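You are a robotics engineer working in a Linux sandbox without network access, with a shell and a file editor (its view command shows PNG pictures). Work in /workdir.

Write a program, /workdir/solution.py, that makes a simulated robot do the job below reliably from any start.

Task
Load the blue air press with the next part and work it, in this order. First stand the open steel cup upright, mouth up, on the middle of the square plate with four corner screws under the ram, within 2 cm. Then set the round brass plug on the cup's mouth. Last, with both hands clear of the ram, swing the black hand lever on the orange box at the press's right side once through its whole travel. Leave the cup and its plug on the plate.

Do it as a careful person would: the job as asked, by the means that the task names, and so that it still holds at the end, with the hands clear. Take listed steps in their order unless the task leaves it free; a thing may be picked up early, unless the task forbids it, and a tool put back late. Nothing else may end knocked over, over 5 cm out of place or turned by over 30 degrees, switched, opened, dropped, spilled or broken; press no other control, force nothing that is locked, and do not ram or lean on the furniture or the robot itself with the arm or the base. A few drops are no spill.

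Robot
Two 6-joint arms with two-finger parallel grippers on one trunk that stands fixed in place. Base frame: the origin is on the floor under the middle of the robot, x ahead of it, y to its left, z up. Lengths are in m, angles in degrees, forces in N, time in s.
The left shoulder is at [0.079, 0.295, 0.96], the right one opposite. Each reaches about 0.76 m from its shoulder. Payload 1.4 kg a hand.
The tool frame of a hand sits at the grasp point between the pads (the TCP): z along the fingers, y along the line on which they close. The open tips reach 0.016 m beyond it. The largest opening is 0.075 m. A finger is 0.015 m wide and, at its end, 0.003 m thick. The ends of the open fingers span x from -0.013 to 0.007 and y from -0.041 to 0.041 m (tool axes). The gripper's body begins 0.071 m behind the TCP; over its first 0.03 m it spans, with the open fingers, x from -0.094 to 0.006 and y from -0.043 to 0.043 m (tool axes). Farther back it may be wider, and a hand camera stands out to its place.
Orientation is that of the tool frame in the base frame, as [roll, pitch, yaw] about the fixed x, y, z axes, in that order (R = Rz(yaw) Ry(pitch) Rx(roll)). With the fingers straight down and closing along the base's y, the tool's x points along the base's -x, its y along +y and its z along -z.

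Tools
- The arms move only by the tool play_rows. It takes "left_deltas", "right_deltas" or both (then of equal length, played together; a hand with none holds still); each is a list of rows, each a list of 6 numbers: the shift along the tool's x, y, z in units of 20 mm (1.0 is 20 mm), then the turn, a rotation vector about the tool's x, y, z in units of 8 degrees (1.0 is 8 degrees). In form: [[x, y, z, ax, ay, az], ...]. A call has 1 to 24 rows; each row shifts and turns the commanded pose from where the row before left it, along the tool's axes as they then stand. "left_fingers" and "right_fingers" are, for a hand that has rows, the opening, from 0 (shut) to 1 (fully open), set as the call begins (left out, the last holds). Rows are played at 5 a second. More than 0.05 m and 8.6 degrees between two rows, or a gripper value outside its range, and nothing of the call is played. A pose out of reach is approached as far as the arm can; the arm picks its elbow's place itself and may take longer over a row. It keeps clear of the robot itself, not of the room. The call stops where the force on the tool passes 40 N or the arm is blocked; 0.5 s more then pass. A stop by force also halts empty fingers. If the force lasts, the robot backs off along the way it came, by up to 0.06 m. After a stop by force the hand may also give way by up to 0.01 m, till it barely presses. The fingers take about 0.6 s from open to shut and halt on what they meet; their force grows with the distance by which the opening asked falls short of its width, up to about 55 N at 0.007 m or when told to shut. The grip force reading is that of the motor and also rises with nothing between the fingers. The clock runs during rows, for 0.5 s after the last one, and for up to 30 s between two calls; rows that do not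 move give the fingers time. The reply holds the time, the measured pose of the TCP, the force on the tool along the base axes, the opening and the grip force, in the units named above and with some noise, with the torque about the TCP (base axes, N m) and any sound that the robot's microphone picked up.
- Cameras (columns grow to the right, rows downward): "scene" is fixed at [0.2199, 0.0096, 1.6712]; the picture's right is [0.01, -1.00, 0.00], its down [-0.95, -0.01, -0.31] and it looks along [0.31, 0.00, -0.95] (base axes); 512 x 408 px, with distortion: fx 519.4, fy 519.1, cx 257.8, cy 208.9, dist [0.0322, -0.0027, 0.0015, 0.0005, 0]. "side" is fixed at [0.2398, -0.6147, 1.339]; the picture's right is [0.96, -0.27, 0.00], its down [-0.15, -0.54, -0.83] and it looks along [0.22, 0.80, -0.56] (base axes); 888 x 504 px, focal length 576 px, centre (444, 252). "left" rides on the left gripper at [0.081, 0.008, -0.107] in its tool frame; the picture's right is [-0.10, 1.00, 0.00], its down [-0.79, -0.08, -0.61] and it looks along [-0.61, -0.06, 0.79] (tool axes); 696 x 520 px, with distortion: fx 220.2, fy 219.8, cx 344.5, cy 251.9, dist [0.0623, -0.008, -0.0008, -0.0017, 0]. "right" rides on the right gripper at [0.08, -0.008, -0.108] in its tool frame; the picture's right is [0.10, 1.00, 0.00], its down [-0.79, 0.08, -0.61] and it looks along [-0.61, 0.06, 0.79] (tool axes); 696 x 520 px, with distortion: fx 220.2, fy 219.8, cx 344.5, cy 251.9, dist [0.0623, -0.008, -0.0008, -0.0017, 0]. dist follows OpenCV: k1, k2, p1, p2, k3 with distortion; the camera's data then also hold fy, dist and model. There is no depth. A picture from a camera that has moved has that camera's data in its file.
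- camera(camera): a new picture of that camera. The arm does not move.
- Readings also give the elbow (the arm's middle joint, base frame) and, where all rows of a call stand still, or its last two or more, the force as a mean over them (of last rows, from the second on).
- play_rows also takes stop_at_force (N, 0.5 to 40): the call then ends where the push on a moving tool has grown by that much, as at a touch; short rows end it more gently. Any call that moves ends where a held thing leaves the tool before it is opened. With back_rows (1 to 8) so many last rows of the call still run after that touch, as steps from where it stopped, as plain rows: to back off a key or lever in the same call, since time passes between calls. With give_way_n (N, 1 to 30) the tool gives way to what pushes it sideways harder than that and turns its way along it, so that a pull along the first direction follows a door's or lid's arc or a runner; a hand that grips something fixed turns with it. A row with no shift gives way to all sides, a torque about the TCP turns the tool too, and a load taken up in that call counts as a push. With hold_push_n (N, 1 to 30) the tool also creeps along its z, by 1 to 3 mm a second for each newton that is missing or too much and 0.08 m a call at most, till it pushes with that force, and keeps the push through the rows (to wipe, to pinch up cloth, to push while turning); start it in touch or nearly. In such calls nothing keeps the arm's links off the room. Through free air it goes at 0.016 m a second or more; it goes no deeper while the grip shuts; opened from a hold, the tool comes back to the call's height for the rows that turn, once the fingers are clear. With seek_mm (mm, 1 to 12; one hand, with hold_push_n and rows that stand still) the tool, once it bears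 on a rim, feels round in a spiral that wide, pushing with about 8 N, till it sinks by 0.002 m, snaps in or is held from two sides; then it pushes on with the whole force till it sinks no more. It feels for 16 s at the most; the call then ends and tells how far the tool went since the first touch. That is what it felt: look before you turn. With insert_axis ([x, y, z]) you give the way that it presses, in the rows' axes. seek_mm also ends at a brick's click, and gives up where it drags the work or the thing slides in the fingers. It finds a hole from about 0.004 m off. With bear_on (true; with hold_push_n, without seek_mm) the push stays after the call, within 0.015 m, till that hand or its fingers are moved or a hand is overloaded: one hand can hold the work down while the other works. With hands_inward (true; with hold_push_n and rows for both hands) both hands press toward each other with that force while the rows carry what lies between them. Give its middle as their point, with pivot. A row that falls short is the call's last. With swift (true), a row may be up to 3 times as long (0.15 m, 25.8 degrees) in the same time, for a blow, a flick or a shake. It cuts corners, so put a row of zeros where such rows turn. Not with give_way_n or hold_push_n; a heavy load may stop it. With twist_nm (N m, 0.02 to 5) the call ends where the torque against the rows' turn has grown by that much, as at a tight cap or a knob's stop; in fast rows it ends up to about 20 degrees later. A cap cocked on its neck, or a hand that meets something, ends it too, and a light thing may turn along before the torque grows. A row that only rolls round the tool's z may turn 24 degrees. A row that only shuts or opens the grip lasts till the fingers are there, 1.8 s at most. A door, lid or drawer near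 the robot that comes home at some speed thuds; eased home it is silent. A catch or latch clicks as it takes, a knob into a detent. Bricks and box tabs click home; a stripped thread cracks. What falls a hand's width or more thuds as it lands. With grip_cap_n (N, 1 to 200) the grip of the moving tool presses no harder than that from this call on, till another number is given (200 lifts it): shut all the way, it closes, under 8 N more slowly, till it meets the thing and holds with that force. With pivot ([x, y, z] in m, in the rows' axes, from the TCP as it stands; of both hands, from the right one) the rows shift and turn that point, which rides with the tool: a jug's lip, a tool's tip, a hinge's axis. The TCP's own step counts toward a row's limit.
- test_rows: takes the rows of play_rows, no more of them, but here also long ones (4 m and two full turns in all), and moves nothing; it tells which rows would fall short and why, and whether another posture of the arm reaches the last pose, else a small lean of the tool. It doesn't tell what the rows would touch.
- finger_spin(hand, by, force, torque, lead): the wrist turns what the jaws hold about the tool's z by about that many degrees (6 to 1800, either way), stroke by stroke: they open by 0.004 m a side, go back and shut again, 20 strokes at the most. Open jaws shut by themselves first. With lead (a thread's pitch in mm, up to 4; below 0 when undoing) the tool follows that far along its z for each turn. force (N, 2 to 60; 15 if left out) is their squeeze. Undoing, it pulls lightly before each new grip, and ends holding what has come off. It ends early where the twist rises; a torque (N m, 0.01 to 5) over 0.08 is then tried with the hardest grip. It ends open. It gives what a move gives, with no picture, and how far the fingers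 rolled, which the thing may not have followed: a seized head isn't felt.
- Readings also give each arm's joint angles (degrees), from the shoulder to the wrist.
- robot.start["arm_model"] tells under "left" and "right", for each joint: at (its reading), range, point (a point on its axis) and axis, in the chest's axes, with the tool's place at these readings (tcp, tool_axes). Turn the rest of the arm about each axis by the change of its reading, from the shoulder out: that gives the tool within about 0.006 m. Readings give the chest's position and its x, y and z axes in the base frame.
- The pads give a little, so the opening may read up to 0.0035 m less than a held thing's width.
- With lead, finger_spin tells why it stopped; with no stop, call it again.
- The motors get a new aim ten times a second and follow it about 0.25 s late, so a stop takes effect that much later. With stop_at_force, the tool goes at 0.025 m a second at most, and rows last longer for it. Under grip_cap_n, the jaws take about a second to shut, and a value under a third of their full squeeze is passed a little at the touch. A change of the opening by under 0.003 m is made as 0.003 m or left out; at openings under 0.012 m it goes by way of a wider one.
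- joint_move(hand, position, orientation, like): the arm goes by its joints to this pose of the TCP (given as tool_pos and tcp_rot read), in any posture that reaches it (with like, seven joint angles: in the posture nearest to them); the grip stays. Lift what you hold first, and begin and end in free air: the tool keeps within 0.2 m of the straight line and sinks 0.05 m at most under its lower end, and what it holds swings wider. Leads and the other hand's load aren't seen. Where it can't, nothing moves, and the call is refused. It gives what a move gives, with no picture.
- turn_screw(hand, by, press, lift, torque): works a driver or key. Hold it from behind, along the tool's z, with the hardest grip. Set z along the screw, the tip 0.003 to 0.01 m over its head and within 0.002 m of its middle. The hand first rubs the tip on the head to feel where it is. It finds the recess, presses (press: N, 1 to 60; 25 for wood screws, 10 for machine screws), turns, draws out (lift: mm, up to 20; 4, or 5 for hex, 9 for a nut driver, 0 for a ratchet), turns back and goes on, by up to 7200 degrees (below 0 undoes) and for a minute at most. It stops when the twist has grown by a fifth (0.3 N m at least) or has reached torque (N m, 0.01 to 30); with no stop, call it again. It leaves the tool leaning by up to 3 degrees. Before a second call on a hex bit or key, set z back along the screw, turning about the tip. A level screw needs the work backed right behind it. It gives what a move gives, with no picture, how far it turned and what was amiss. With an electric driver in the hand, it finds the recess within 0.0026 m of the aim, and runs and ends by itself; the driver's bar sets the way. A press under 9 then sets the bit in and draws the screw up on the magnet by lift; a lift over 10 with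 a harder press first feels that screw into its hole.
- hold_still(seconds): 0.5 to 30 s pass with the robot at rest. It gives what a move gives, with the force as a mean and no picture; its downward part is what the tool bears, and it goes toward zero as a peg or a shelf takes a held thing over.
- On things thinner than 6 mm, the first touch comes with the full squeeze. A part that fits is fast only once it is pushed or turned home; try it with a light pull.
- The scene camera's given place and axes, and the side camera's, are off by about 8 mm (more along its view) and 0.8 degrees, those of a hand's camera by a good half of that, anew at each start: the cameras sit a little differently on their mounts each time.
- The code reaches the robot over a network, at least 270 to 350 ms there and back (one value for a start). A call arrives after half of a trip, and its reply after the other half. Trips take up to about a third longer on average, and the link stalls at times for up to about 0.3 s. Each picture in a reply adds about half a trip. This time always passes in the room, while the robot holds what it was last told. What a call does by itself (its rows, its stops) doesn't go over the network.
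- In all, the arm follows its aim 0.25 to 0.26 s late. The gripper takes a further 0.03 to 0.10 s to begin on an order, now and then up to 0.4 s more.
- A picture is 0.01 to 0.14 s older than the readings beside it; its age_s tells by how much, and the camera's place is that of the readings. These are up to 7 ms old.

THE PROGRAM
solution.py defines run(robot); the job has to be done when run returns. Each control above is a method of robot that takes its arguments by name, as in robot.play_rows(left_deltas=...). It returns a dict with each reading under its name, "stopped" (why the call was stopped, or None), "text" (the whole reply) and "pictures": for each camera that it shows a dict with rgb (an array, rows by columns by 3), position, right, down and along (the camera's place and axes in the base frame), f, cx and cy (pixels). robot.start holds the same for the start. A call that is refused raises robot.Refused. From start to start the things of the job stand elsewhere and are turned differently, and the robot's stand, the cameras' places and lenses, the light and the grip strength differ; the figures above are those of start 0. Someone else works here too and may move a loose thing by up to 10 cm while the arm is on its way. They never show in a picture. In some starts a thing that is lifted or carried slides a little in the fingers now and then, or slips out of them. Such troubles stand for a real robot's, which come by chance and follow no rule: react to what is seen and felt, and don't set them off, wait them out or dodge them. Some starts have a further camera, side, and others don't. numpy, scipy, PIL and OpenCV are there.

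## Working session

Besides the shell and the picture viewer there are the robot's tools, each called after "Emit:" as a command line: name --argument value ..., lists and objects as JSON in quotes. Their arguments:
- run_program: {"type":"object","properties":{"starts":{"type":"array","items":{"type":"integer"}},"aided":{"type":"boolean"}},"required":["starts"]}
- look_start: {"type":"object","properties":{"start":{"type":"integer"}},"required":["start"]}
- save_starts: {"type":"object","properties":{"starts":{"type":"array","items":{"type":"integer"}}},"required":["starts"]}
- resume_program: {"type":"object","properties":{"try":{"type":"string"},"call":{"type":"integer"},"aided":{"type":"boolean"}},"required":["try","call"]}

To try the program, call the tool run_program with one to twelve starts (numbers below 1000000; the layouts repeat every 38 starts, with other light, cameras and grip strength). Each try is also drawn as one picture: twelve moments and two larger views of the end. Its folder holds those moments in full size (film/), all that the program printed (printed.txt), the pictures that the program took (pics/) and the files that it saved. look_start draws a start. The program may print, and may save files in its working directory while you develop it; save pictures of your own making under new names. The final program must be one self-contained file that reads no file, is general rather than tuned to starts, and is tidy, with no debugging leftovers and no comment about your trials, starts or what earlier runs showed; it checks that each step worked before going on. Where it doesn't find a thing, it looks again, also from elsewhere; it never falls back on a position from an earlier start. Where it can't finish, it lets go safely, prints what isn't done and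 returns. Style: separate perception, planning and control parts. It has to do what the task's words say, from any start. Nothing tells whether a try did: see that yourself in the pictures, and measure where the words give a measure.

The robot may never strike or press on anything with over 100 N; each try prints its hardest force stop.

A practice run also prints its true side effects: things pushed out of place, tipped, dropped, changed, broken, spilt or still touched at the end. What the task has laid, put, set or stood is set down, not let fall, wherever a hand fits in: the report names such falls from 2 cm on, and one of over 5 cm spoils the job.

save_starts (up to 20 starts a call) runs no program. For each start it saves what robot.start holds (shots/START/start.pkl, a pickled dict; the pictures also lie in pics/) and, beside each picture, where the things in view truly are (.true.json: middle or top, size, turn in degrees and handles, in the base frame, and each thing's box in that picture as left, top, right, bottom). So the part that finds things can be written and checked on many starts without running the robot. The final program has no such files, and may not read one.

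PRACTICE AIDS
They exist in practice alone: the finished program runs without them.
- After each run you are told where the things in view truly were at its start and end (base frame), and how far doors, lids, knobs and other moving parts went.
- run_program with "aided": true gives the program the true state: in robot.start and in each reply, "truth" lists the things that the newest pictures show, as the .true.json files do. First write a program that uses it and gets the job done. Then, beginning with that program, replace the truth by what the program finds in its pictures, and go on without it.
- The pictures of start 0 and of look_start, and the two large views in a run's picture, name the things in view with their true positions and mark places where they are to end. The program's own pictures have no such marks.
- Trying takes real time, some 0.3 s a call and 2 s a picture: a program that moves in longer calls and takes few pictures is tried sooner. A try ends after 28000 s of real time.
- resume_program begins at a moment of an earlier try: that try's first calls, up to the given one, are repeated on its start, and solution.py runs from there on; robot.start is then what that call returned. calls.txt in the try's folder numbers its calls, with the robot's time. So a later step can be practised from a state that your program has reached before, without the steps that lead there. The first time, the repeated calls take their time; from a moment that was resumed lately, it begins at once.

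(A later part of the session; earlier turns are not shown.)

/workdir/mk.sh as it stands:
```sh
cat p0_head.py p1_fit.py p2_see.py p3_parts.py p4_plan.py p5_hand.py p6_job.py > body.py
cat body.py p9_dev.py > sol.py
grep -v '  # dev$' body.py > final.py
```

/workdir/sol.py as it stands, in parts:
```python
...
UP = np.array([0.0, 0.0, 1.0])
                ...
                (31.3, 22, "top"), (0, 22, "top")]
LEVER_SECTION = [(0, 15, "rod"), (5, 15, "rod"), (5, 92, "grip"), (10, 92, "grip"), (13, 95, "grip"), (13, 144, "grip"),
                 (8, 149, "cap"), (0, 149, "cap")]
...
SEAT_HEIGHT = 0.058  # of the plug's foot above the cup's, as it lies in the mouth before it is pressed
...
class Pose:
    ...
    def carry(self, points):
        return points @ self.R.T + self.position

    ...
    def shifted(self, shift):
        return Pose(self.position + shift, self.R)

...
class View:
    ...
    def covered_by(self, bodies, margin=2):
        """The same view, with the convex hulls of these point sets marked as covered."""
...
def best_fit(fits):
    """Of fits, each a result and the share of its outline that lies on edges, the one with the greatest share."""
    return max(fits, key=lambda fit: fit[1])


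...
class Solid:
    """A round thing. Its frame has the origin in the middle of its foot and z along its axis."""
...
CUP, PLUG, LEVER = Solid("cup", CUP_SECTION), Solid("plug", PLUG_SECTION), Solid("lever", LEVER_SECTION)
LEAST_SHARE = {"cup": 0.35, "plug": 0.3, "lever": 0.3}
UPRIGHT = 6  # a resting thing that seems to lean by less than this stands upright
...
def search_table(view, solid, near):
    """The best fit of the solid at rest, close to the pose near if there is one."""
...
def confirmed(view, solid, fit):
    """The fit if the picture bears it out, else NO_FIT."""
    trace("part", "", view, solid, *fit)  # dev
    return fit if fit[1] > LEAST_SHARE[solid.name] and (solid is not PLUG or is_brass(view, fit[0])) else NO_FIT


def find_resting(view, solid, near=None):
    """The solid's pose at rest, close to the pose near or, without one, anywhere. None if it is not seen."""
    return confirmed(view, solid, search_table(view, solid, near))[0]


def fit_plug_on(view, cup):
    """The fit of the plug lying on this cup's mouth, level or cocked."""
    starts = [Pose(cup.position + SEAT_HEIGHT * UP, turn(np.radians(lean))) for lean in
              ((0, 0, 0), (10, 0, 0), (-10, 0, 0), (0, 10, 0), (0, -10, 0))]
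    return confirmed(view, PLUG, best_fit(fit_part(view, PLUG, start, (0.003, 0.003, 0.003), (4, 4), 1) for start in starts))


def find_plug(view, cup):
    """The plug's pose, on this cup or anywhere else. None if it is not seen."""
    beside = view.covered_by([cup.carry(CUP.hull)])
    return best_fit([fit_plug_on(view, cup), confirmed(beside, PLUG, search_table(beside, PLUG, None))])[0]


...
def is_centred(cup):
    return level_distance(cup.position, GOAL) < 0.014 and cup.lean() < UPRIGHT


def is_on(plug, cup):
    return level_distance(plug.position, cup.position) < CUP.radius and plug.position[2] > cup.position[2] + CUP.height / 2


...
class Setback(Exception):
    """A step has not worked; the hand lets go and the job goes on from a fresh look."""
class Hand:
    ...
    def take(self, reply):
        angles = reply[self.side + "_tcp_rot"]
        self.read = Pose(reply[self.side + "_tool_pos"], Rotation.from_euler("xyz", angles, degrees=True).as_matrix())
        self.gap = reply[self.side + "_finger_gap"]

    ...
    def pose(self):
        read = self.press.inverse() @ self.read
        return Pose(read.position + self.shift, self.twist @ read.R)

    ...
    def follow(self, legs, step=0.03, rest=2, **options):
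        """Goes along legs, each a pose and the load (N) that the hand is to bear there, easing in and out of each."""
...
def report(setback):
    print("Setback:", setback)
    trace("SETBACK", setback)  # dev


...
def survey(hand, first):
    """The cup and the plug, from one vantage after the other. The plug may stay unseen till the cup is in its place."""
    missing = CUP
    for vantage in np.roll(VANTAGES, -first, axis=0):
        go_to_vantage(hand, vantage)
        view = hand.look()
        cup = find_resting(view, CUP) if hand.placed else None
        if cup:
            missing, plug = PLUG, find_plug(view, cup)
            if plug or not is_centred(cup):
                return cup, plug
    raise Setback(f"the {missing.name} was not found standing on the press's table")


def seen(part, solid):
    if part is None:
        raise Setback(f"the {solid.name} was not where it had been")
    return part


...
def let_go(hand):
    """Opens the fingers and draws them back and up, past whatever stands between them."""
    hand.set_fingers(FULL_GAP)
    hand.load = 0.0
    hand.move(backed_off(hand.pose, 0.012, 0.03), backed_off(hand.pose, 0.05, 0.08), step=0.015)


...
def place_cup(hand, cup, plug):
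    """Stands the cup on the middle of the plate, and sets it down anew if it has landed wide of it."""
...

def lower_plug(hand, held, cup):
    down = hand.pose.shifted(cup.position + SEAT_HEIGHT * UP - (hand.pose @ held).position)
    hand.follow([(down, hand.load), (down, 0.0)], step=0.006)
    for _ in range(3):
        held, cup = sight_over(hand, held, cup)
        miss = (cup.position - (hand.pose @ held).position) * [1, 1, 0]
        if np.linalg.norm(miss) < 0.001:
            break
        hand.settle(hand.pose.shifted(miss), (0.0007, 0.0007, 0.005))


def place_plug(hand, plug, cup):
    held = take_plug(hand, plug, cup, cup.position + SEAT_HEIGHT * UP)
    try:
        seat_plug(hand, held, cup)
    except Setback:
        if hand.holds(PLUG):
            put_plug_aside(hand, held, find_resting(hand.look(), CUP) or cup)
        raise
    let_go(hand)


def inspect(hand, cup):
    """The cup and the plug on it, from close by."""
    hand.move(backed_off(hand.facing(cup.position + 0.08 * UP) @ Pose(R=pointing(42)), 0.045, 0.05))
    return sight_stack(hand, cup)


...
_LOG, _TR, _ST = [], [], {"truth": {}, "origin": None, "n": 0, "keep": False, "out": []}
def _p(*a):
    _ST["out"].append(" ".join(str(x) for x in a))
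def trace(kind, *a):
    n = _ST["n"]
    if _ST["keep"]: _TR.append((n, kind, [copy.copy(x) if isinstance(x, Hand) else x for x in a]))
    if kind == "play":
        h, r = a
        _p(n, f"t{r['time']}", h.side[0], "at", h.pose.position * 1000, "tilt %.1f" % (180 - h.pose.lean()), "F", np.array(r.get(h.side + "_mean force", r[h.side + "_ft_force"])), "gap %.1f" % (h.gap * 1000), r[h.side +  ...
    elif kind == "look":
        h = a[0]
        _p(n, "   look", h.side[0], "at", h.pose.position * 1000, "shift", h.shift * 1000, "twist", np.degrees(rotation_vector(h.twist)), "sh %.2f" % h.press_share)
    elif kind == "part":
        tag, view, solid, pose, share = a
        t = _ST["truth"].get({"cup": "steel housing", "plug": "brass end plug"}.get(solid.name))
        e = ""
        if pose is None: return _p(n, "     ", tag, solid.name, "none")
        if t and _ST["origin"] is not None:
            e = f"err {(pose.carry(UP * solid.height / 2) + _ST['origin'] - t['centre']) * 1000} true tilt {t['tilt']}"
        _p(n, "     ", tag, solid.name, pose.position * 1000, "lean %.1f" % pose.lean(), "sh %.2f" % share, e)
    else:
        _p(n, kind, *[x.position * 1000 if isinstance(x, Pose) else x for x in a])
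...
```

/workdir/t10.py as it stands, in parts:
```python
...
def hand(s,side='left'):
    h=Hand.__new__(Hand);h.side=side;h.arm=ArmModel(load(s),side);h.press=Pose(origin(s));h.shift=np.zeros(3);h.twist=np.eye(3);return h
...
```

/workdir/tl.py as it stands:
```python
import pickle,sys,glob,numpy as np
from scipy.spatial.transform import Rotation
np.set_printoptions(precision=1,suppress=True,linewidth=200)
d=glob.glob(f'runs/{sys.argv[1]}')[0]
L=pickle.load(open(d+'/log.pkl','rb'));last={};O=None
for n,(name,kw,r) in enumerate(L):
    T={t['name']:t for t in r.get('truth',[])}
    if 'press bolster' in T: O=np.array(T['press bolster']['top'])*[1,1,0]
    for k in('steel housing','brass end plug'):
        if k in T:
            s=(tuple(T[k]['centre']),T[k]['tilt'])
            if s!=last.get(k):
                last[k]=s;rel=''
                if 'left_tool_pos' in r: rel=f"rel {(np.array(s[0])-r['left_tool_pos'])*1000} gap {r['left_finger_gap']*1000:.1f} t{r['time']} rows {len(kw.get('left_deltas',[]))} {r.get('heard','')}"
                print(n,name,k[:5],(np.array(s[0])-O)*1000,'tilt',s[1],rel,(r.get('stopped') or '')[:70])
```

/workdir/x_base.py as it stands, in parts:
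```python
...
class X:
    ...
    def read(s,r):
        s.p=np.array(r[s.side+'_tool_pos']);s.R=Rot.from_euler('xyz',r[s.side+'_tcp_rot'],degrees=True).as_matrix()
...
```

```bash
cd /workdir && for s in 1 3 21 7; do echo == $s; python3 tl.py 016_start$s | cut -c1-150 | head -60; done
```

```text
== 1
0 start steel [-138.  179.  810.] tilt 0 rel [ 238.4   13.9 -185.3] gap 75.0 t0.0 rows 0  
0 start brass [ 20. 182. 791.] tilt 0 rel [ 396.4   16.9 -204.3] gap 75.0 t0.0 rows 0  
20 play_rows steel [-155.  177.  810.] tilt 0 rel [-60.6  -1.8 -94.9] gap 0.0 t44.4 rows 15  stopped in row 15 (left hand): the held thing left the to
36 play_rows steel [-155.  176.  810.] tilt 0 rel [-9.8 -1.2 -4. ] gap 68.3 t73.3 rows 5  
37 play_rows steel [-160.  176.  840.] tilt 1 rel [-11.7  -0.8  -6.1] gap 68.3 t77.2 rows 15  
39 play_rows steel [ -6.  -5. 825.] tilt 0 rel [-11.5  -1.6  -6.7] gap 67.9 t94.1 rows 17  
67 play_rows brass [ 11. 182. 807.] tilt 2 rel [-4.1 -2.  -0.9] gap 61.3 t146.2 rows 12  
69 play_rows brass [ -4.  -6. 910.] tilt 2 rel [-4.4 -3.9 -1.2] gap 61.3 t151.4 rows 17  
71 play_rows brass [ -6.  -5. 876.] tilt 0 rel [-4.2 -2.5 -2.7] gap 61.2 t154.9 rows 6  
73 play_rows brass [ -5.  -6. 866.] tilt 1 rel [-3.1 -3.  -1.1] gap 61.2 t160.7 rows 17  
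74 camera brass [ -6.  -6. 866.] tilt 1  
75 play_rows brass [ -6.  -5. 865.] tilt 4 rel [-4.6 -1.8  0.5] gap 75.0 t164.0 rows 5  
100 play_rows brass [ -6.  -5. 858.] tilt 0 rel [ 211.2 -187.5 -168. ] gap 75.0 t234.6 rows 0 snap 
== 3
0 start steel [-120.   57.  810.] tilt 0 rel [ 166.7 -114.8 -186.4] gap 74.9 t0.0 rows 0  
0 start brass [ 20. 183. 791.] tilt 0 rel [ 306.7   11.2 -205.4] gap 74.9 t0.0 rows 0  
15 play_rows steel [-124.   63.  810.] tilt 0 rel [-41.7  23.  -94.5] gap 0.0 t36.5 rows 15  stopped in row 15 (left hand): the held thing left the to
31 play_rows steel [-129.   66.  836.] tilt 1 rel [ -8.3   2.3 -10.5] gap 69.2 t69.6 rows 14  
32 camera steel [-129.   65.  836.] tilt 1  
33 play_rows steel [ -4.   4. 825.] tilt 0 rel [ -8.    4.6 -11.9] gap 68.0 t82.0 rows 13  
46 play_rows brass [ 15. 184. 810.] tilt 1 rel [-3.6  1.7 -7.3] gap 61.2 t112.2 rows 11  
48 play_rows brass [  3.   5. 903.] tilt 0 rel [-3.4  2.3 -8. ] gap 61.2 t117.4 rows 17  
49 camera brass [  3.   5. 904.] tilt 0  
50 play_rows brass [ -2.   4. 866.] tilt 1 rel [-3.   2.9 -8.3] gap 61.2 t121.0 rows 6  
51 play_rows brass [ -2.   3. 866.] tilt 1 rel [-2.4  2.6 -8.5] gap 61.2 t122.4 rows 3  
52 play_rows brass [ -5.   3. 867.] tilt 1 rel [-3.3  2.4 -8.3] gap 61.2 t123.9 rows 3  
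53 play_rows brass [ -1.   2. 879.] tilt 1 rel [-2.6  2.8 -7.9] gap 61.2 t125.3 rows 3  
55 play_rows brass [ -2.   2. 873.] tilt 1 rel [-2.9  2.3 -8.1] gap 61.2 t128.1 rows 3  
57 play_rows brass [ -4.   4. 865.] tilt 1 rel [-2.5  1.7 -6.3] gap 61.2 t133.3 rows 15  
60 play_rows brass [ -4.   4. 865.] tilt 2 rel [-3.   2.1 -6.5] gap 61.2 t137.3 rows 3  
61 play_rows brass [ -4.   4. 865.] tilt 3 rel [-3.3  2.9 -6.5] gap 61.2 t138.8 rows 3  
62 play_rows brass [ -4.   4. 865.] tilt 2 rel [-3.2  2.6 -6.2] gap 61.2 t140.2 rows 3  
65 play_rows steel [  4.   0. 825.] tilt 0 rel [ -3.7   2.1 -46.4] gap 61.2 t144.3 rows 3  
65 play_rows brass [  4.   0. 865.] tilt 2 rel [-3.7  2.1 -6.4] gap 61.2 t144.3 rows 3  
67 play_rows steel [ 11.  -3. 825.] tilt 0 rel [ -4.1   3.  -46.8] gap 61.2 t147.1 rows 3  
67 play_rows brass [ 11.  -3. 865.] tilt 2 rel [-4.1  3.  -6.8] gap 61.2 t147.1 rows 3  
81 play_rows steel [ -1.   2. 825.] tilt 0 rel [ -8.5   5.1 -14.9] gap 67.6 t179.1 rows 15  
81 play_rows brass [ -1.   2. 865.] tilt 2 rel [-8.5  5.1 25.1] gap 67.6 t179.1 rows 15  
83 play_rows steel [ -2.  -6. 825.] tilt 0 rel [ -7.7   4.1 -12.9] gap 67.6 t186.5 rows 9  
83 play_rows brass [ -2.  -6. 865.] tilt 3 rel [-7.7  4.1 27.1] gap 67.6 t186.5 rows 9  
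104 play_rows brass [ -2.  -6. 858.] tilt 0 rel [ 225.1 -180.7 -172.6] gap 74.9 t241.2 rows 0 snap 
== 21
0 start steel [-78. 172. 810.] tilt 0 rel [ 238.3 -307.2 -185.6] gap 75.0 t0.0 rows 0  
0 start brass [ 20. 185. 791.] tilt 0 rel [ 336.3 -294.2 -204.6] gap 75.0 t0.0 rows 0  
15 play_rows steel [-81. 183. 810.] tilt 0 rel [-35.3  19.7 -85. ] gap 70.2 t35.6 rows 14  
16 camera steel [-84. 190. 810.] tilt 0  
32 play_rows steel [-86. 190. 837.] tilt 1 rel [ -3.6   1.9 -14.5] gap 69.5 t68.5 rows 14  
34 play_rows steel [  0.   0. 826.] tilt 1 rel [  0.6   1.3 -13.6] gap 69.2 t83.8 rows 16  
36 play_rows steel [  0.   0. 825.] tilt 0 rel [ -0.6   1.9 -16.1] gap 75.0 t87.5 rows 5  
47 play_rows brass [ 15. 186. 812.] tilt 2 rel [ -3.7  -0.6 -11.3] gap 60.5 t113.7 rows 11  
49 play_rows brass [ 11.   2. 906.] tilt 3 rel [  0.6   0.8 -10.8] gap 60.5 t118.8 rows 17  
51 play_rows brass [  2.   0. 880.] tilt 0 rel [  0.9   1.6 -10.8] gap 60.5 t122.3 rows 6  
53 play_rows brass [ -1.   0. 869.] tilt 1 rel [  0.1   1.6 -10.4] gap 60.5 t125.1 rows 3  
54 play_rows brass [  0.   0. 869.] tilt 1 rel [  1.2   1.8 -11.3] gap 60.5 t126.5 rows 3  
55 play_rows brass [  1.  -1. 871.] tilt 1 rel [  0.7   1.6 -11.1] gap 60.5 t128.0 rows 3  
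57 play_rows brass [  0.   0. 865.] tilt 1 rel [ 1.   1.3 -9.2] gap 60.5 t132.6 rows 13  
60 play_rows brass [  0.   0. 865.] tilt 2 rel [ 0.9  1.7 -8.7] gap 60.5 t136.6 rows 3  
62 play_rows brass [  0.   0. 865.] tilt 3 rel [ 0.5  1.9 -8.6] gap 60.5 t139.5 rows 3  
65 play_rows brass [  0.   0. 865.] tilt 4 rel [ 0.   2.4 -8.5] gap 60.5 t143.6 rows 3  
66 play_rows brass [  0.   0. 865.] tilt 5 rel [-0.4  2.7 -8.8] gap 60.5 t145.0 rows 3  
67 play_rows steel [  1.  -1. 825.] tilt 0 rel [ -0.8   2.7 -48.9] gap 60.5 t146.4 rows 3  
67 play_rows brass [  2.  -1. 865.] tilt 5 rel [ 0.2  2.7 -8.9] gap 60.5 t146.4 rows 3  
68 play_rows steel [  3.  -2. 825.] tilt 0 rel [ -0.5   3.1 -48.7] gap 60.5 t147.9 rows 3  
68 play_rows brass [  4.  -2. 865.] tilt 5 rel [ 0.5  3.1 -8.7] gap 60.5 t147.9 rows 3  
70 play_rows brass [  4.  -2. 865.] tilt 6 rel [ 0.3  3.3 -8.7] gap 60.5 t150.6 rows 3  
71 play_rows steel [  4.  -3. 825.] tilt 0 rel [ -1.1   3.  -48.9] gap 60.5 t152.1 rows 3  
71 play_rows brass [  5.  -3. 865.] tilt 6 rel [-0.1  3.  -8.9] gap 60.5 t152.1 rows 3  
72 play_rows brass [  4.  -3. 864.] tilt 8 rel [-18.9  14.5 -12.5] gap 74.5 t154.1 rows 5  
86 play_rows brass [  4.  -3. 864.] tilt 9 rel [  0.3   1.2 -10.9] gap 60.5 t184.4 rows 5  
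87 play_rows brass [  4.  -3. 889.] tilt 9 rel [  0.9   1.8 -11.7] gap 60.5 t187.1 rows 9  
89 play_rows brass [  2.  -6. 880.] tilt 2 rel [ -0.3  -0.5 -13.9] gap 60.5 t190.0 rows 6  
91 play_rows brass [  3.  -6. 880.] tilt 2 rel [  0.1  -1.6 -13.5] gap 60.5 t192.8 rows 3  
92 play_rows brass [  4.  -5. 880.] tilt 2 rel [ -0.3  -1.7 -13.1] gap 60.5 t194.2 rows 3  
94 play_rows brass [  8.  -6. 877.] tilt 1 rel [ -0.7  -1.6 -13.2] gap 60.5 t196.9 rows 3  
95 play_rows brass [  6.  -4. 866.] tilt 2 rel [  0.4  -1.7 -14. ] gap 60.5 t198.3 rows 3  
97 play_rows brass [  4.  -3. 865.] tilt 2 rel [  0.1  -1.8 -11.5] gap 60.5 t202.9 rows 13  
103 play_rows brass [  4.  -3. 865.] tilt 3 rel [ -0.1  -1.2 -11.4] gap 60.5 t211.2 rows 3  
106 play_rows brass [  4.  -3. 865.] tilt 4 rel [ -0.4  -0.2 -11.3] gap 60.5 t215.2 rows 3  
107 play_rows brass [  5.  -3. 865.] tilt 4 rel [  0.5   0.3 -11.5] gap 60.5 t216.7 rows 3  
108 play_rows brass [  5.  -4. 865.] tilt 5 rel [  0.   -0.9 -11.6] gap 60.5 t218.1 rows 3  
109 play_rows steel [ 10.  -7. 825.] tilt 0 rel [ -0.2  -1.5 -51.4] gap 60.5 t219.5 rows 3  
109 play_rows brass [ 10.  -7. 865.] tilt 2 rel [ -0.2  -1.5 -11.4] gap 60.5 t219.5 rows 3  
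112 play_rows brass [ 10.  -7. 865.] tilt 3 rel [ -0.4  -0.6 -11.2] gap 60.5 t223.5 rows 3  
114 play_rows brass [ 11.  -7. 865.] tilt 3 rel [  0.2  -0.3 -11.2] gap 60.5 t226.4 rows 3  
116 play_rows brass [ 11.  -7. 864.] tilt 3 rel [-12.9   7.3 -14.9] gap 74.5 t229.8 rows 5  
126 play_rows brass [ 10.  -7. 864.] tilt 4 rel [  1.7   1.  -10.2] gap 60.7 t254.3 rows 5  
127 play_rows brass [  9.  -7. 879.] tilt 4 rel [  1.7   0.4 -12. ] gap 60.7 t256.9 rows 9  
129 play_rows brass [ -9. 170. 792.] tilt 3 rel [ -1.2  -0.9 -10.3] gap 60.7 t272.3 rows 18  
130 play_rows brass [ -8. 170. 791.] tilt 0 rel [ -1.1  -0.9 -12.1] gap 74.7 t274.3 rows 5  
148 play_rows steel [ 10.  -8. 825.] tilt 0 rel [ -0.7  -2.  -12.8] gap 69.7 t309.1 rows 5  
149 play_rows steel [ 10.  -7. 844.] tilt 1 rel [ -1.1  -0.6 -16.4] gap 69.7 t312.8 rows 14  
151 play_rows steel [ -8.   4. 825.] tilt 0 rel [ -1.1  -1.8 -12.9] gap 69.7 t320.2 rows 7  
164 play_rows brass [-11. 171. 815.] tilt 1 rel [ -1.2  -0.6 -11. ] gap 60.5 t349.1 rows 10  
166 play_rows brass [  2.   4. 904.] tilt 2 rel [  2.    0.  -11.4] gap 60.5 t354.1 rows 16  
168 play_rows brass [ -3.   4. 882.] tilt 1 rel [  1.9   0.7 -11.4] gap 60.5 t357.6 rows 6  
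169 play_rows brass [ -7.   5. 871.] tilt 1 rel [  2.3   0.5 -11.9] gap 60.5 t359.0 rows 3  
171 play_rows brass [ -9.   3. 871.] tilt 1 rel [  1.8   0.9 -11.5] gap 60.5 t361.7 rows 3  
172 play_rows brass [ -5.   1. 875.] tilt 1 rel [  1.8   0.6 -11.3] gap 60.5 t363.1 rows 3  
173 play_rows brass [ -7.   2. 870.] tilt 1 rel [  1.4  -0.1 -11.6] gap 60.5 t364.6 rows 3  
175 play_rows brass [ -6.   1. 866.] tilt 1 rel [  1.4  -1.5 -10.3] gap 60.5 t369.3 rows 13  
179 play_rows brass [ -6.   1. 866.] tilt 0 rel [  0.9  -2.8 -10.4] gap 60.5 t374.8 rows 3  
183 play_rows brass [ -6.   2. 866.] tilt 0 rel [  0.9  -2.2 -10.2] gap 60.5 t380.3 rows 3  
== 7
0 start steel [-121.  145.  810.] tilt 0 rel [ 207.8 -295.8 -185.5] gap 74.9 t0.0 rows 0  
0 start brass [  2. 142. 791.] tilt 0 rel [ 330.8 -298.8 -204.5] gap 74.9 t0.0 rows 0  
18 play_rows steel [-125.  145.  840.] tilt 1 rel [ -7.6   3.9 -14.6] gap 68.6 t40.1 rows 14  
20 play_rows steel [ -1.  -1. 825.] tilt 0 rel [ -4.9   5.  -15.2] gap 68.6 t54.5 rows 14  
33 play_rows brass [  3. 142. 791.] tilt 0 rel [ 2.7 -0.4 -7.7] gap 60.5 t83.3 rows 5  
34 play_rows brass [ -1. 143. 809.] tilt 2 rel [ 2.9  0.  -9.9] gap 60.5 t86.2 rows 10  
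36 play_rows brass [  5.  -6. 906.] tilt 2 rel [  2.1   0.8 -10. ] gap 60.5 t93.0 rows 20  
38 play_rows brass [ -3.  -2. 868.] tilt 2 rel [  1.1  -0.3 -10.7] gap 60.5 t96.4 rows 6  
39 play_rows brass [ -3.  -3. 870.] tilt 2 rel [  0.3  -1.  -11. ] gap 60.5 t97.8 rows 3  
41 play_rows brass [  1.  -4. 878.] tilt 2 rel [ 0.6 -0.9 -9.9] gap 60.5 t100.6 rows 3  
42 play_rows brass [  1.  -2. 876.] tilt 2 rel [  1.   -0.7 -10.5] gap 60.5 t102.1 rows 3  
44 play_rows brass [  1.  -1. 866.] tilt 2 rel [ 1.7 -0.2 -9.3] gap 60.5 t107.2 rows 15  
51 play_rows brass [ -2.   0. 864.] tilt 11 rel [ 1.1  1.6 -9.3] gap 74.5 t117.3 rows 5  
```

```bash
cd /workdir && grep -v hue runs/016_start1/trace.txt | awk '$1>=5 && $1<=21' | cut -c1-150; grep -v hue runs/016_start21/trace.txt | awk '$1>=10 && $1<=17' | cut -c1-150;  grep -v hue runs/016_start1/trace.txt | awk '$1>=67 && $1<=100' | cut -c1-150
```

```text
5    look l at [-225.8  170.2 1037.8] shift [  8.1 -10.7  11.5] twist [ 0.3 -2.9 -0.1] sh 0.75
5        cup [-137.4  179.5  780. ] lean 0.0 sh 0.74 err [0.6 0.6 1.9] true tilt 0
5        plug [-143.8  177.6  834.2] lean 13.8 sh 0.20 err [-166.4   -4.    53.9] true tilt 0
5        plug [ 22.4 182.6 777.7] lean 0.2 sh 0.70 err [ 2.4  0.6 -2.3] true tilt 0
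5 grip -2.0 45.0 [ 0.   0.  42.8]
6 t20.8 l at [-203.1  181.1  921.4] tilt 45.7 F [ 0.2 -0.7  2.2] gap 75.0 0.0 
7    look l at [-203.3  179.1  921.6] shift [  7.6 -12.7  11.7] twist [ 0.4 -2.9 -0.3] sh 0.78
7        cup [-136.4  179.9  780.4] lean 0.2 sh 0.85 err [1.5 0.8 2.3] true tilt 0
8 t24.0 l at [-180.9  180.5  862.4] tilt 45.7 F [-0.1 -1.   2.6] gap 75.0 0.1 
9    look l at [-181.4  179.1  863. ] shift [  6.6 -14.3  12.2] twist [ 0.5 -2.8 -0.1] sh 0.78
9        cup [-137.8  179.2  781.5] lean 0.3 sh 0.85 err [0.3 0.1 3.4] true tilt 0
10 t26.8 l at [-169.5  180.2  831.6] tilt 44.7 F [-4.5 -0.3  1.5] gap 75.0 0.1 
11 t28.3 l at [-158.3  180.3  837.1] tilt 45.8 F [-5.3 -0.3  1.3] gap 75.0 0.0 
12 t29.8 l at [-159.   180.3  836.6] tilt 45.7 F [ 2.6 -0.5  0. ] gap 75.0 0.0 
13    look l at [-157.7  180.2  835.7] shift [  7.6 -14.4  11.3] twist [ 0.4 -2.8 -0.2] sh 0.74
13        cup [-137.8  179.5  781. ] lean 0.6 sh 0.88 err [0.6 0.5 2.9] true tilt 0
14 t32.6 l at [-146.6  179.8  822.2] tilt 44.7 F [-4.9  0.3  1.5] gap 75.0 0.1 
15 t34.0 l at [-133.8  179.8  826.5] tilt 45.8 F [-4.5 -0.5  1.1] gap 75.0 0.1 
16 t35.5 l at [-134.4  180.2  825.7] tilt 45.8 F [ 2.5 -0.4  1.2] gap 75.0 0.0 
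17 t36.9 l at [-140.1  179.7  820.7] tilt 45.1 F [ 1.6 -0.3  1.1] gap 75.0 0.0 
18    look l at [-138.4  180.6  819.4] shift [  8.8 -13.6   9.9] twist [ 0.3 -3.  -0.3] sh 0.74
18        cup [-136.3  180.4  779.8] lean 0.6 sh 0.78 err [2.  1.4 1.7] true tilt 0
19 t40.0 l at [-138.9  180.6  819.2] tilt 45.3 F [ 0.3 -0.1  0.7] gap 69.8 57.9 
20 t44.4 l at [-99.7 180.8 914.8] tilt 57.3 F [3.9 0.  0.5] gap 0.0 45.0 stopped in row 15 (left hand): the held thing left the tool; the commanded po
20 SETBACK the left arm was stopped in row 15 (left hand): the held thing left the tool
21 t46.6 l at [-99.7 180.9 914.8] tilt 57.3 F [-0.2 -0.  -0.1] gap 75.0 0.1 
10 t25.9 l at [-101.6  177.4  836.3] tilt 34.4 F [-5.   0.6  1. ] gap 75.0 0.1 
11    look l at [-101.5  176.7  836.2] shift [-3.4 16.1  3.1] twist [ 6.1 -1.6 -4.6] sh 0.73
11        cup [-77.2 171.8 780.8] lean 0.4 sh 0.72 err [ 1.  -0.2  2.7] true tilt 0
12 t28.7 l at [-77.4 171.9 824.5] tilt 34.4 F [-4.9  0.1  0.7] gap 75.0 0.1 
13    look l at [-76.9 171.7 824.3] shift [-3.4 15.9  2.7] twist [ 6.  -1.7 -4.6] sh 0.69
13        cup [-77.1 171.8 780.7] lean 0.3 sh 0.69 err [ 1.  -0.3  2.6] true tilt 0
14 t32.0 l at [-76.9 171.8 824.2] tilt 34.5 F [-2.4 -0.1  1.3] gap 69.7 51.4 
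15 t35.6 l at [-47.2 163.9 897.7] tilt 42.7 F [ 0.6 -0.8 -1.1] gap 70.2 0.1 
16    look l at [-44.8 163.2 899.8] shift [-4.6 16.8  2.1] twist [ 6.6 -1.7 -3.5] sh 0.59
16       held cup [-34.2 160.8 850.9] lean 18.0 sh 0.23 err [ 40.2 -26.7  71.3] true tilt 0
17 t37.8 l at [-45.3 162.8 899.5] tilt 43.6 F [-0.1  0.1  0. ] gap 0.0 40.5 stopped in row 1 (left hand): the held thing left the tool; the commanded 
17 SETBACK the left arm was stopped in row 1 (left hand): the held thing left the tool
67 t146.2 l at [  9.2 183.1 817.5] tilt 42.8 F [ 8.  -0.2 -7.6] gap 61.3 57.8 
68    look l at [  8.1 182.7 815.9] shift [  6.9 -19.3   7.9] twist [ 0.7 -2.4 -0. ] sh 0.76
68       held plug [ 11.2 182.3 796.3] lean 1.6 sh 0.81 err [0.5 0.3 0.3] true tilt 2
69 t151.4 l at [ -2.3  -3.3 919.1] tilt 46.0 F [-10.1   3.1  -5.7] gap 61.3 58.1 
70    look l at [ -6.1  -2.  918.7] shift [  2.7 -18.2   7.3] twist [-0.3 -2.2 -0.3] sh 0.75
70       held plug [ -3.7  -3.9 899.5] lean 2.4 sh 0.77 err [0.  2.4 0.5] true tilt 2
70        cup [ -6.   -3.7 795.2] lean 0.4 sh 0.77 err [0.1 1.5 2.1] true tilt 0
71 t154.9 l at [ -8.7  -2.7 886. ] tilt 44.2 F [-6.1  2.7 -3.3] gap 61.2 57.9 
72    look l at [ -8.4  -3.2 886. ] shift [  2.5 -18.7   7. ] twist [-0.3 -2.5 -0. ] sh 0.67
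72       held plug [ -6.4  -4.7 865. ] lean 0.5 sh 0.81 err [-0.4  0.4 -0. ] true tilt 0
72        cup [ -5.6  -5.5 794.6] lean 0.5 sh 0.73 err [ 0.3 -0.2  1.5] true tilt 0
73 t160.7 l at [ -9.   -3.6 874.1] tilt 44.1 F [-5.9  2.5  0.8] gap 61.2 57.7 
74    look l at [ -7.9  -4.2 875.3] shift [  3.1 -19.2   8.3] twist [-0.4 -2.7  0. ] sh 0.65
74       held plug [ -5.9  -5.6 854.2] lean 0.2 sh 0.75 err [ 0.1  0.4 -0.8] true tilt 1
74        cup [ -6.1  -5.4 795.5] lean 0.7 sh 0.71 err [-0.3 -0.1  2.4] true tilt 0
75 t164.0 l at [ -7.9  -4.3 872.8] tilt 44.1 F [-8.6  3.   0.1] gap 75.0 0.1 
76 t167.5 l at [-50.2   9.1 941. ] tilt 44.2 F [ 9.6 -2.9  0.6] gap 75.0 0.0 
77 t171.6 l at [-229.4  178.5 1036.4] tilt 42.6 F [ 4.1 -1.1  1.9] gap 75.0 0.1 
78    look l at [-223.9  186.3 1039.3] shift [  8.3 -11.6  11. ] twist [ 0.5 -3.1 -0.3] sh 0.81
78        cup [ -3.7  -6.2 794.3] lean 0.2 sh 0.72 err [ 2.3 -1.1  1.2] true tilt 0
78        plug [ -2.3  -7.1 852.9] lean 1.8 sh 0.61 err [ 3.7 -1.8 -1.1] true tilt 4
78        plug [151.3 -90.3 780.1] lean 0.1 sh 0.68 err [157.3 -85.3 -73.9] true tilt 4
78 SETBACK the plug lies where the hand cannot take it
79 t175.9 l at [-233.7  182.3 1026.7] tilt 41.2 F [5.  0.7 2.3] gap 75.0 0.0 
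80    look l at [-232.9  183.5 1026.9] shift [  8.7 -10.3  11.2] twist [ 0.6 -2.9 -0. ] sh 0.79
80        cup [ -2.5  -6.8 793.7] lean 0.2 sh 0.69 err [ 3.4 -1.8  0.6] true tilt 0
80        plug [ -2.   -7.6 852.8] lean 1.7 sh 0.62 err [ 3.7 -2.5 -1.2] true tilt 4
80        plug [166.8 -97.6 779. ] lean 0.1 sh 0.72 err [172.8 -92.6 -75. ] true tilt 4
80 SETBACK the plug lies where the hand cannot take it
81 t182.0 l at [-171.2    0.9 1034.7] tilt 42.6 F [-5.2  3.1 -3.2] gap 75.0 0.1 
82    look l at [-175.1   -4.  1033.9] shift [  4.5 -15.1  10.4] twist [-0.5 -2.8  0. ] sh 0.77
82        cup [110.6 -29.5 794.9] lean 0.2 sh 0.48 err [116.7 -24.5   1.8] true tilt 0
82        plug [109.1 -29.4 852.5] lean 15.2 sh 0.35 err [117.9 -23.9  -1.9] true tilt 4
82        plug [ 69.7 -19.9 794.8] lean 0.0 sh 0.42 err [ 75.7 -14.9 -59.2] true tilt 4
82 SETBACK the cup lies where the hand cannot take it
83 t186.4 l at [-171.5   -2.5 1029.5] tilt 42.3 F [-5.8  1.8 -3.3] gap 75.0 0.1 
84    look l at [-172.    -5.  1029.7] shift [  3.9 -17.7  10.6] twist [-0.4 -2.8 -0.3] sh 0.76
84        cup [109.8 -33.3 795.3] lean 0.3 sh 0.47 err [116.  -28.2   2.2] true tilt 0
84        plug [108.5 -33.2 852.8] lean 14.8 sh 0.37 err [117.3 -27.9  -1.5] true tilt 4
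84        plug [ 71.7 -14.9 795.2] lean 0.0 sh 0.36 err [ 77.7 -10.  -58.8] true tilt 4
84 SETBACK the cup lies where the hand cannot take it
85 t193.4 l at [ -98.9  257.6 1022.2] tilt 41.8 F [-5.9 -0.9 -2.6] gap 75.0 0.0 
86    look l at [ -94.7  258.9 1023. ] shift [  7.7 -16.5  11.6] twist [ 0.9 -2.7 -0.1] sh 0.59
86        cup [ -6.3  -6.4 794.9] lean 0.2 sh 0.60 err [-0.3 -1.3  1.8] true tilt 0
86        plug [ -3.5  -9.3 851.9] lean 3.6 sh 0.64 err [ 1.9 -4.  -2.1] true tilt 4
86        plug [  78.7 -105.9  795.2] lean 0.1 sh 0.59 err [  84.7 -101.   -58.8] true tilt 4
87 t200.6 l at [-50.9  12.  926.7] tilt 41.7 F [-7.   2.8 -1. ] gap 75.0 0.0 
88    look l at [-53.6  11.2 924.1] shift [  4.7 -17.3   8.9] twist [-0.2 -2.7 -0.1] sh 0.72
88        plug [ -3.4  -5.8 852.5] lean 4.6 sh 0.58 err [ 1.8 -0.4 -1.5] true tilt 4
88        cup [ -5.6  -5.  795. ] lean 0.2 sh 0.80 err [0.4 0.  1.9] true tilt 0
89 t203.9 l at [-100.2   26.3  943.7] tilt 41.4 F [ 7.8 -2.7  1. ] gap 75.0 0.0 
90 t207.6 l at [-226.1  177.5 1035.6] tilt 43.0 F [ 4.  -0.9  2. ] gap 75.0 0.0 
91 t211.8 r at [-182.2 -278.4  888.3] tilt 29.5 F [-3.6 -2.2 -0.2] gap 75.0 0.1 
92    look r at [-182.8 -292.3  891.9] shift [ -0.4 -14.    4.3] twist [-1.8 -1.3  0.3] sh 0.76
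92        lever [  -7.9 -274.9  691.2] lean 66.2 sh 0.87 
92 lever -24.748227774621913
93 t218.6 r at [-138.6 -275.7  813.2] tilt 31.0 F [-3.9 -1.9  1. ] gap 55.0 0.0 
94    look r at [-138.5 -276.4  812.6] shift [  0.1 -14.9   4.3] twist [-1.8 -1.3  0.2] sh 0.65
94        lever [  -9.6 -274.9  691. ] lean 65.4 sh 0.90 
94 lever -25.08861789290709
95 t222.1 r at [-128.7 -273.1  776.1] tilt 30.1 F [-5.3 -1.1  1.6] gap 55.0 0.0 
96 t223.8 r at [-119.4 -275.   742.5] tilt 30.1 F [-6.3 -1.2  1.5] gap 55.0 0.1 
97 t225.9 r at [-118.4 -276.1  742.6] tilt 30.4 F [-2.7 -0.6  1.9] gap 25.6 57.9 
98    look l at [-222.3  183.1 1037.5] shift [  8.5 -12.3  11.4] twist [ 0.5 -3.  -0.3] sh 0.79
98        plug [ -4.5  -5.2 854.3] lean 2.5 sh 0.59 err [ 1.  -0.4  0.3] true tilt 4
98        cup [ -3.   -6.9 793.8] lean 0.2 sh 0.96 err [ 3.  -1.8  0.7] true tilt 0
99 TRUE LEVER 25.0
99 SOUND None click
99 t232.5 r at [-118.2 -276.3  647.9] tilt 28.9 F [2.5 1.7 0.2] gap 25.5 57.7 stopped in row 18 (right hand): the force on the tool changed by as much
99 lever 21.996161070160245
100 SOUND None snap
100 t234.6 r at [-119.5 -276.2  646.2] tilt 29.2 F [ 2.5  1.  -0.6] gap 54.5 0.1 
```

```bash
cd /workdir && python3 - <<'E'
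def sub(f,a,b,cnt=1):
    s=open(f).read(); assert a in s,(f,a); open(f,'w').write(s.replace(a,b,cnt))
sub('p0_head.py','''LEVER_SECTION =''','''STACK_SECTION = [(0, 0, "wall"), (35, 0, "wall"), (35, 60, "rim"), (31.3, 64, "rim"), (31.3, 68, "head"), (31.3, 80, "top"),
                 (0, 80, "top")]
LEVER_SECTION =''')
sub('p3_parts.py','''LEAST_SHARE =''','''STACK = Solid("cup", STACK_SECTION)  # the cup with the plug on it
LEAST_SHARE =''')
sub('p3_parts.py','''def find_plug(view, cup):
    """The plug's pose, on this cup or anywhere else. None if it is not seen."""
    beside = view.covered_by([cup.carry(CUP.hull)])
    return best_fit([fit_plug_on(view, cup), confirmed(beside, PLUG, search_table(beside, PLUG, None))])[0]
''','''def find_cup(view):
    """The cup's pose, bare or with the plug on it. None if it is not seen."""
    fit = search_table(view, CUP, None)
    if fit[1] < 0.75:
        fit = best_fit([fit, search_table(view, STACK, None)])
    return confirmed(view, CUP, fit)[0]


def find_plug(view, cup):
    """The plug's pose, on this cup or anywhere else. None if it is not seen."""
    plug, share = fit_plug_on(view, cup)
    return plug if share > 0.42 else find_resting(view.covered_by([cup.carry(CUP.hull)]), PLUG)
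''')
sub('p6_job.py','cup = find_resting(view, CUP) if hand.placed else None','cup = find_cup(view) if hand.placed else None')
s=open('p6_job.py').read()
a=s.index('def lower_plug');b=s.index('def place_plug')
s=s[:a]+'''def lower_plug(hand, held, cup):
    down = hand.pose.shifted(cup.position + SEAT_HEIGHT * UP - (hand.pose @ held).position)
    hand.follow([(down, hand.load), (down, 0.0)], step=0.006)


'''+s[b:]
open('p6_job.py','w').write(s)
E
sh mk.sh && cat > x_seat.py <<'E'

_K = [0]
def _rel(tag):
    t = _ST["truth"]; p, c = t.get("brass end plug"), t.get("steel housing")
    if p and c: _p(_ST["n"], "RES", tag, (np.array(p["centre"]) - c["centre"]) * 1000, "tilt", p["tilt"], "cup", (np.array(c["centre"]) - _ST["origin"])[:2] * 1000)
def lower_plug(hand, held, cup):
    k = _K[0]; _K[0] += 1
    mode = MODES[k % len(MODES)]
    off = OFFS[(k // len(MODES)) % len(OFFS)]
    _rel(f"{mode} off {off} before")
    down = hand.pose.shifted(cup.position + SEAT_HEIGHT * UP - (hand.pose @ held).position + np.array(off + (0,)) / 1000)
    if mode == "A":
        hand.follow([(down, hand.load), (down, 0.0)], step=0.006)
    elif mode[0] == "B":
        hand.follow([(down, hand.load), (down, -float(mode[1:]))], step=0.008)
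        _rel("  pressed")
        hand.follow([(down, 0.0)], step=0.008)
    elif mode[0] in "SH":
        hand.follow([(down, hand.load), (down, 0.0)], step=0.006)
        _rel("  lowered")
        kw = dict(seek_mm=3) if mode[0] == "S" else dict(give_way_n=2)
        r = hand.robot.play_rows(left_deltas=[[0] * 6] * 8, hold_push_n=float(mode[1:]), insert_axis=(-UP @ hand.aim).tolist(), **kw)
        hand.take(r); trace("play", hand, r); _p([l for l in r["text"].split("\n") if "seek" in l or "felt" in l or "push" in l])
        hand.aim = hand.read.R
    _rel("  down")
def load_press(hand):
    for i in range(N):
        try:
            cup, plug = survey(hand, 0)
            if not is_centred(cup) and not (plug and is_on(plug, cup)):
                place_cup(hand, cup, plug); continue
            if is_on(plug, cup): cup, plug = inspect(hand, cup)
            place_plug(hand, plug, cup)
            _rel("  RELEASED")
        except Setback as e:
            report(e)
            if hand.pose.position[2] < 0.95: let_go(hand)
    raise Setback("end")
E
(cat sol.py x_seat.py; echo 'MODES=["A","B10","B20","S10"];OFFS=[(0,0),(2,0),(0,2)];N=13') > solution.py
```

```text
(no output)
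```

Emit:
run_program --starts '[0,7,15]' --aided true

```text
start 0: the program ran to its end; ended at 880 s after 402 calls; force stops 2, the hardest at 40 N; side effects: none; picture: runs/017_start0/film.png
truly, at the start (base frame, m): steel housing middle [0.476, 0.138, 0.81], turned 150.0 degrees; press bolster top [0.61, 0.055, 0.795], turned -90.0 degrees; brass end plug middle [0.63, 0.239, 0.791], turned -90.0 degrees; press lever middle [0.529, -0.22, 0.723], turned to -25.0 degrees (shut -25.0, open 25.0)
truly, at the end (base frame, m): steel housing middle [0.606, 0.056, 0.825], turned 147.0 degrees; press bolster top [0.61, 0.055, 0.795], turned -90.0 degrees; brass end plug middle [0.606, 0.056, 0.864], turned -95.0 degrees; press lever middle [0.529, -0.22, 0.723], turned to -25.0 degrees (shut -25.0, open 25.0)
truly, parts that move: press lever turns from -25 (shut) to 25 (open) degrees: -25 at the start, -25 to -25 on the way, -25 at the end; press ram slides from 0 (shut) to 420 (open) mm: 0 at the start, 0 to 0 on the way, 0 at the end
Setback: the left arm was stopped in row 23 (left hand): the arm was blocked
Setback: the left arm was stopped in row 6 (left hand): the force on the tool passed its limit at 40 N (the readings are from after the stop)
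Setback: the left arm was stopped in row 17 (left hand): the arm was blocked
Setback: the left arm was stopped in row 1 (left hand): the force on the tool passed its limit at 40 N (the readings are from after the stop)
Not done: the press is not loaded and the lever is not swung, since end.

start 7: the program ran to its end; ended at 752 s after 337 calls; force stops 0; side effects: none; picture: runs/017_start7/film.png
truly, at the start (base frame, m): steel housing middle [0.439, 0.2, 0.81], turned 51.0 degrees; press bolster top [0.56, 0.055, 0.795], turned -90.0 degrees; brass end plug middle [0.562, 0.197, 0.791], turned -90.0 degrees; press lever middle [0.479, -0.22, 0.723], turned to -25.0 degrees (shut -25.0, open 25.0)
truly, at the end (base frame, m): steel housing middle [0.559, 0.057, 0.825], turned 48.0 degrees; press bolster top [0.56, 0.055, 0.795], turned -90.0 degrees; brass end plug middle [0.56, 0.057, 0.863], turned -91.0 degrees; press lever middle [0.479, -0.22, 0.723], turned to -25.0 degrees (shut -25.0, open 25.0)
truly, parts that move: press lever turns from -25 (shut) to 25 (open) degrees: -25 at the start, -25 to -25 on the way, -25 at the end
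Setback: the cup was not where it had been
Setback: the left arm was stopped in row 14 (left hand): the arm was blocked (hand on something outside)
Setback: the fingers did not close on the plug
Setback: the left arm was stopped in row 17 (left hand): the arm was blocked
Setback: the fingers did not close on the plug
Not done: the press is not loaded and the lever is not swung, since end.

start 15: the program ran to its end; ended at 489 s after 222 calls; force stops 0; side effects: none; picture: runs/017_start15/film.png
truly, at the start (base frame, m): steel housing middle [0.55, 0.204, 0.81], turned 13.0 degrees; press bolster top [0.66, 0.005, 0.795], turned -90.0 degrees; brass end plug middle [0.68, 0.178, 0.791], turned -90.0 degrees; press lever middle [0.579, -0.27, 0.723], turned to -25.0 degrees (shut -25.0, open 25.0)
truly, at the end (base frame, m): steel housing middle [0.656, 0.003, 0.825], turned -18.0 degrees; press bolster top [0.66, 0.005, 0.795], turned -90.0 degrees; brass end plug middle [0.658, 0.001, 0.865], turned -105.0 degrees; press lever middle [0.579, -0.27, 0.723], turned to -25.0 degrees (shut -25.0, open 25.0)
truly, parts that move: press lever turns from -25 (shut) to 25 (open) degrees: -25 at the start, -25 to -25 on the way, -25 at the end; press ram slides from 0 (shut) to 420 (open) mm: 0 at the start, 0 to 0 on the way, 0 at the end
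Setback: the left arm was stopped in row 4 (left hand): the held thing left the tool
Setback: the left arm could not reach its aim
Setback: the left arm could not reach its aim
Setback: the left arm could not reach its aim
Setback: the plug was not where it had been
Setback: the left arm could not reach its aim
Setback: the plug was not where it had been
Setback: the left arm could not reach its aim
Setback: the left arm could not reach its aim
Setback: the plug was not where it had been
Setback: the plug was not where it had been
Not done: the press is not loaded and the lever is not swung, since end.
```

```bash
cd /workdir && for s in 0 7 15; do echo == $s; grep -E "RES|SETBACK|seek|felt" runs/017_start$s/trace.txt | cut -c1-170; done
```

```text
== 0
42 RES A off (0, 0) before [ 0.  0. 42.] tilt 2 cup [-4.  2.]
43 RES   down [-2.  1. 41.] tilt 2 cup [-4.  2.]
45 RES   RELEASED [ 0.  1. 39.] tilt 11 cup [-4.  2.]
75 RES B10 off (0, 0) before [ 0. -1. 46.] tilt 1 cup [-4.  2.]
77 RES   pressed [-1.  0. 40.] tilt 1 cup [-4.  2.]
78 RES   down [-1.  0. 40.] tilt 3 cup [-5.  2.]
80 RES   RELEASED [ 1. -1. 38.] tilt 10 cup [-5.  2.]
114 RES B20 off (0, 0) before [ 3. -1. 49.] tilt 2 cup [-5.  2.]
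120 SETBACK the left arm was stopped in row 23 (left hand): the arm was blocked
143 RES S10 off (0, 0) before [-1.  0. 50.] tilt 1 cup [-4.  2.]
144 RES   lowered [ 0.  0. 40.] tilt 1 cup [-4.  2.]
145 RES   down [ 1.  0. 40.] tilt 5 cup [-4.  2.]
147 RES   RELEASED [ 0.  1. 39.] tilt 8 cup [-4.  1.]
197 RES A off (2, 0) before [-3.  2. 47.] tilt 5 cup [-19.   8.]
198 RES   down [-4.  2. 43.] tilt 4 cup [-19.   8.]
200 RES   RELEASED [ 0.  0. 38.] tilt 10 cup [-19.   8.]
223 SETBACK the left arm was stopped in row 6 (left hand): the force on the tool passed its limit at 40 N (the readings are from after the stop)
254 RES B10 off (2, 0) before [ 1. -1. 50.] tilt 0 cup [-19.   8.]
256 RES   pressed [ 1. -1. 41.] tilt 1 cup [-19.   8.]
257 RES   down [ 1. -1. 41.] tilt 1 cup [-19.   8.]
259 RES   RELEASED [-1.  0. 39.] tilt 11 cup [-19.   8.]
281 RES B20 off (2, 0) before [ 1.  0. 44.] tilt 1 cup [-20.   8.]
287 SETBACK the left arm was stopped in row 17 (left hand): the arm was blocked
333 RES S10 off (2, 0) before [ 1. -2. 49.] tilt 1 cup [-5.  2.]
334 RES   lowered [ 0.  0. 40.] tilt 2 cup [-5.  2.]
335 RES   down [ 0.  0. 40.] tilt 2 cup [-4.  2.]
337 RES   RELEASED [ 0.  0. 40.] tilt 2 cup [-4.  2.]
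373 SETBACK the left arm was stopped in row 1 (left hand): the force on the tool passed its limit at 40 N (the readings are from after the stop)
395 RES A off (0, 2) before [ 0.  0. 48.] tilt 2 cup [-4.  1.]
396 RES   down [ 2. -1. 42.] tilt 1 cup [-4.  1.]
398 RES   RELEASED [ 0.  0. 39.] tilt 11 cup [-4.  1.]
== 7
7 SETBACK the cup was not where it had been
54 RES A off (0, 0) before [ 2. -1. 47.] tilt 1 cup [-1.  0.]
55 RES   down [ 1.  0. 40.] tilt 1 cup [-1.  0.]
57 RES   RELEASED [ 0.  0. 39.] tilt 6 cup [-1.  0.]
80 RES B10 off (0, 0) before [ 0.  0. 44.] tilt 2 cup [-1.  0.]
81 RES   pressed [ 0.  0. 40.] tilt 0 cup [-1.  0.]
82 RES   down [ 0.  0. 40.] tilt 0 cup [-1.  0.]
84 RES   RELEASED [ 0.  0. 40.] tilt 0 cup [-1.  0.]
112 RES B20 off (0, 0) before [ 2. -2. 48.] tilt 1 cup [-1.  0.]
118 SETBACK the left arm was stopped in row 14 (left hand): the arm was blocked (hand on something outside)
138 RES S10 off (0, 0) before [ 1. -1. 53.] tilt 1 cup [-1.  0.]
139 RES   lowered [ 0.  0. 40.] tilt 1 cup [-1.  0.]
140 RES   down [ 0.  0. 39.] tilt 2 cup [ 0. -1.]
142 RES   RELEASED [ 0.  0. 39.] tilt 2 cup [ 0. -1.]
171 RES A off (2, 0) before [ 1. -2. 47.] tilt 2 cup [0. 0.]
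172 RES   down [ 0.  0. 40.] tilt 2 cup [0. 0.]
174 RES   RELEASED [ 1. -1. 38.] tilt 9 cup [0. 0.]
193 RES B10 off (2, 0) before [ 0. -2. 50.] tilt 2 cup [ 0. -1.]
195 RES   pressed [ 0.  1. 40.] tilt 2 cup [ 0. -1.]
196 RES   down [-1.  1. 40.] tilt 4 cup [ 0. -1.]
198 RES   RELEASED [ 0.  0. 38.] tilt 9 cup [ 0. -1.]
214 SETBACK the fingers did not close on the plug
242 RES B20 off (2, 0) before [ 1. -1. 45.] tilt 1 cup [-1.  1.]
248 SETBACK the left arm was stopped in row 17 (left hand): the arm was blocked
271 RES S10 off (2, 0) before [ 1. -1. 47.] tilt 1 cup [-1.  1.]
272 RES   lowered [ 4. -3. 41.] tilt 0 cup [-1.  1.]
273 RES   down [ 5. -3. 40.] tilt 9 cup [-1.  1.]
275 RES   RELEASED [ 3. -2. 40.] tilt 17 cup [-1.  2.]
311 RES A off (0, 2) before [-1.  0. 45.] tilt 2 cup [-1.  2.]
312 RES   down [-1.  0. 41.] tilt 1 cup [-1.  2.]
314 RES   RELEASED [ 0.  0. 38.] tilt 7 cup [-1.  2.]
331 SETBACK the fingers did not close on the plug
== 15
18 SETBACK the left arm was stopped in row 4 (left hand): the held thing left the tool
59 RES A off (0, 0) before [-1. -1. 52.] tilt 3 cup [-4. -2.]
60 RES   down [ 4. -4. 41.] tilt 4 cup [-4. -2.]
62 RES   RELEASED [ 2. -2. 40.] tilt 11 cup [-4. -2.]
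74 SETBACK the left arm could not reach its aim
88 SETBACK the left arm could not reach its aim
103 SETBACK the left arm could not reach its aim
122 SETBACK the plug was not where it had been
135 SETBACK the left arm could not reach its aim
153 SETBACK the plug was not where it had been
167 SETBACK the left arm could not reach its aim
181 SETBACK the left arm could not reach its aim
197 SETBACK the plug was not where it had been
216 SETBACK the plug was not where it had been
```

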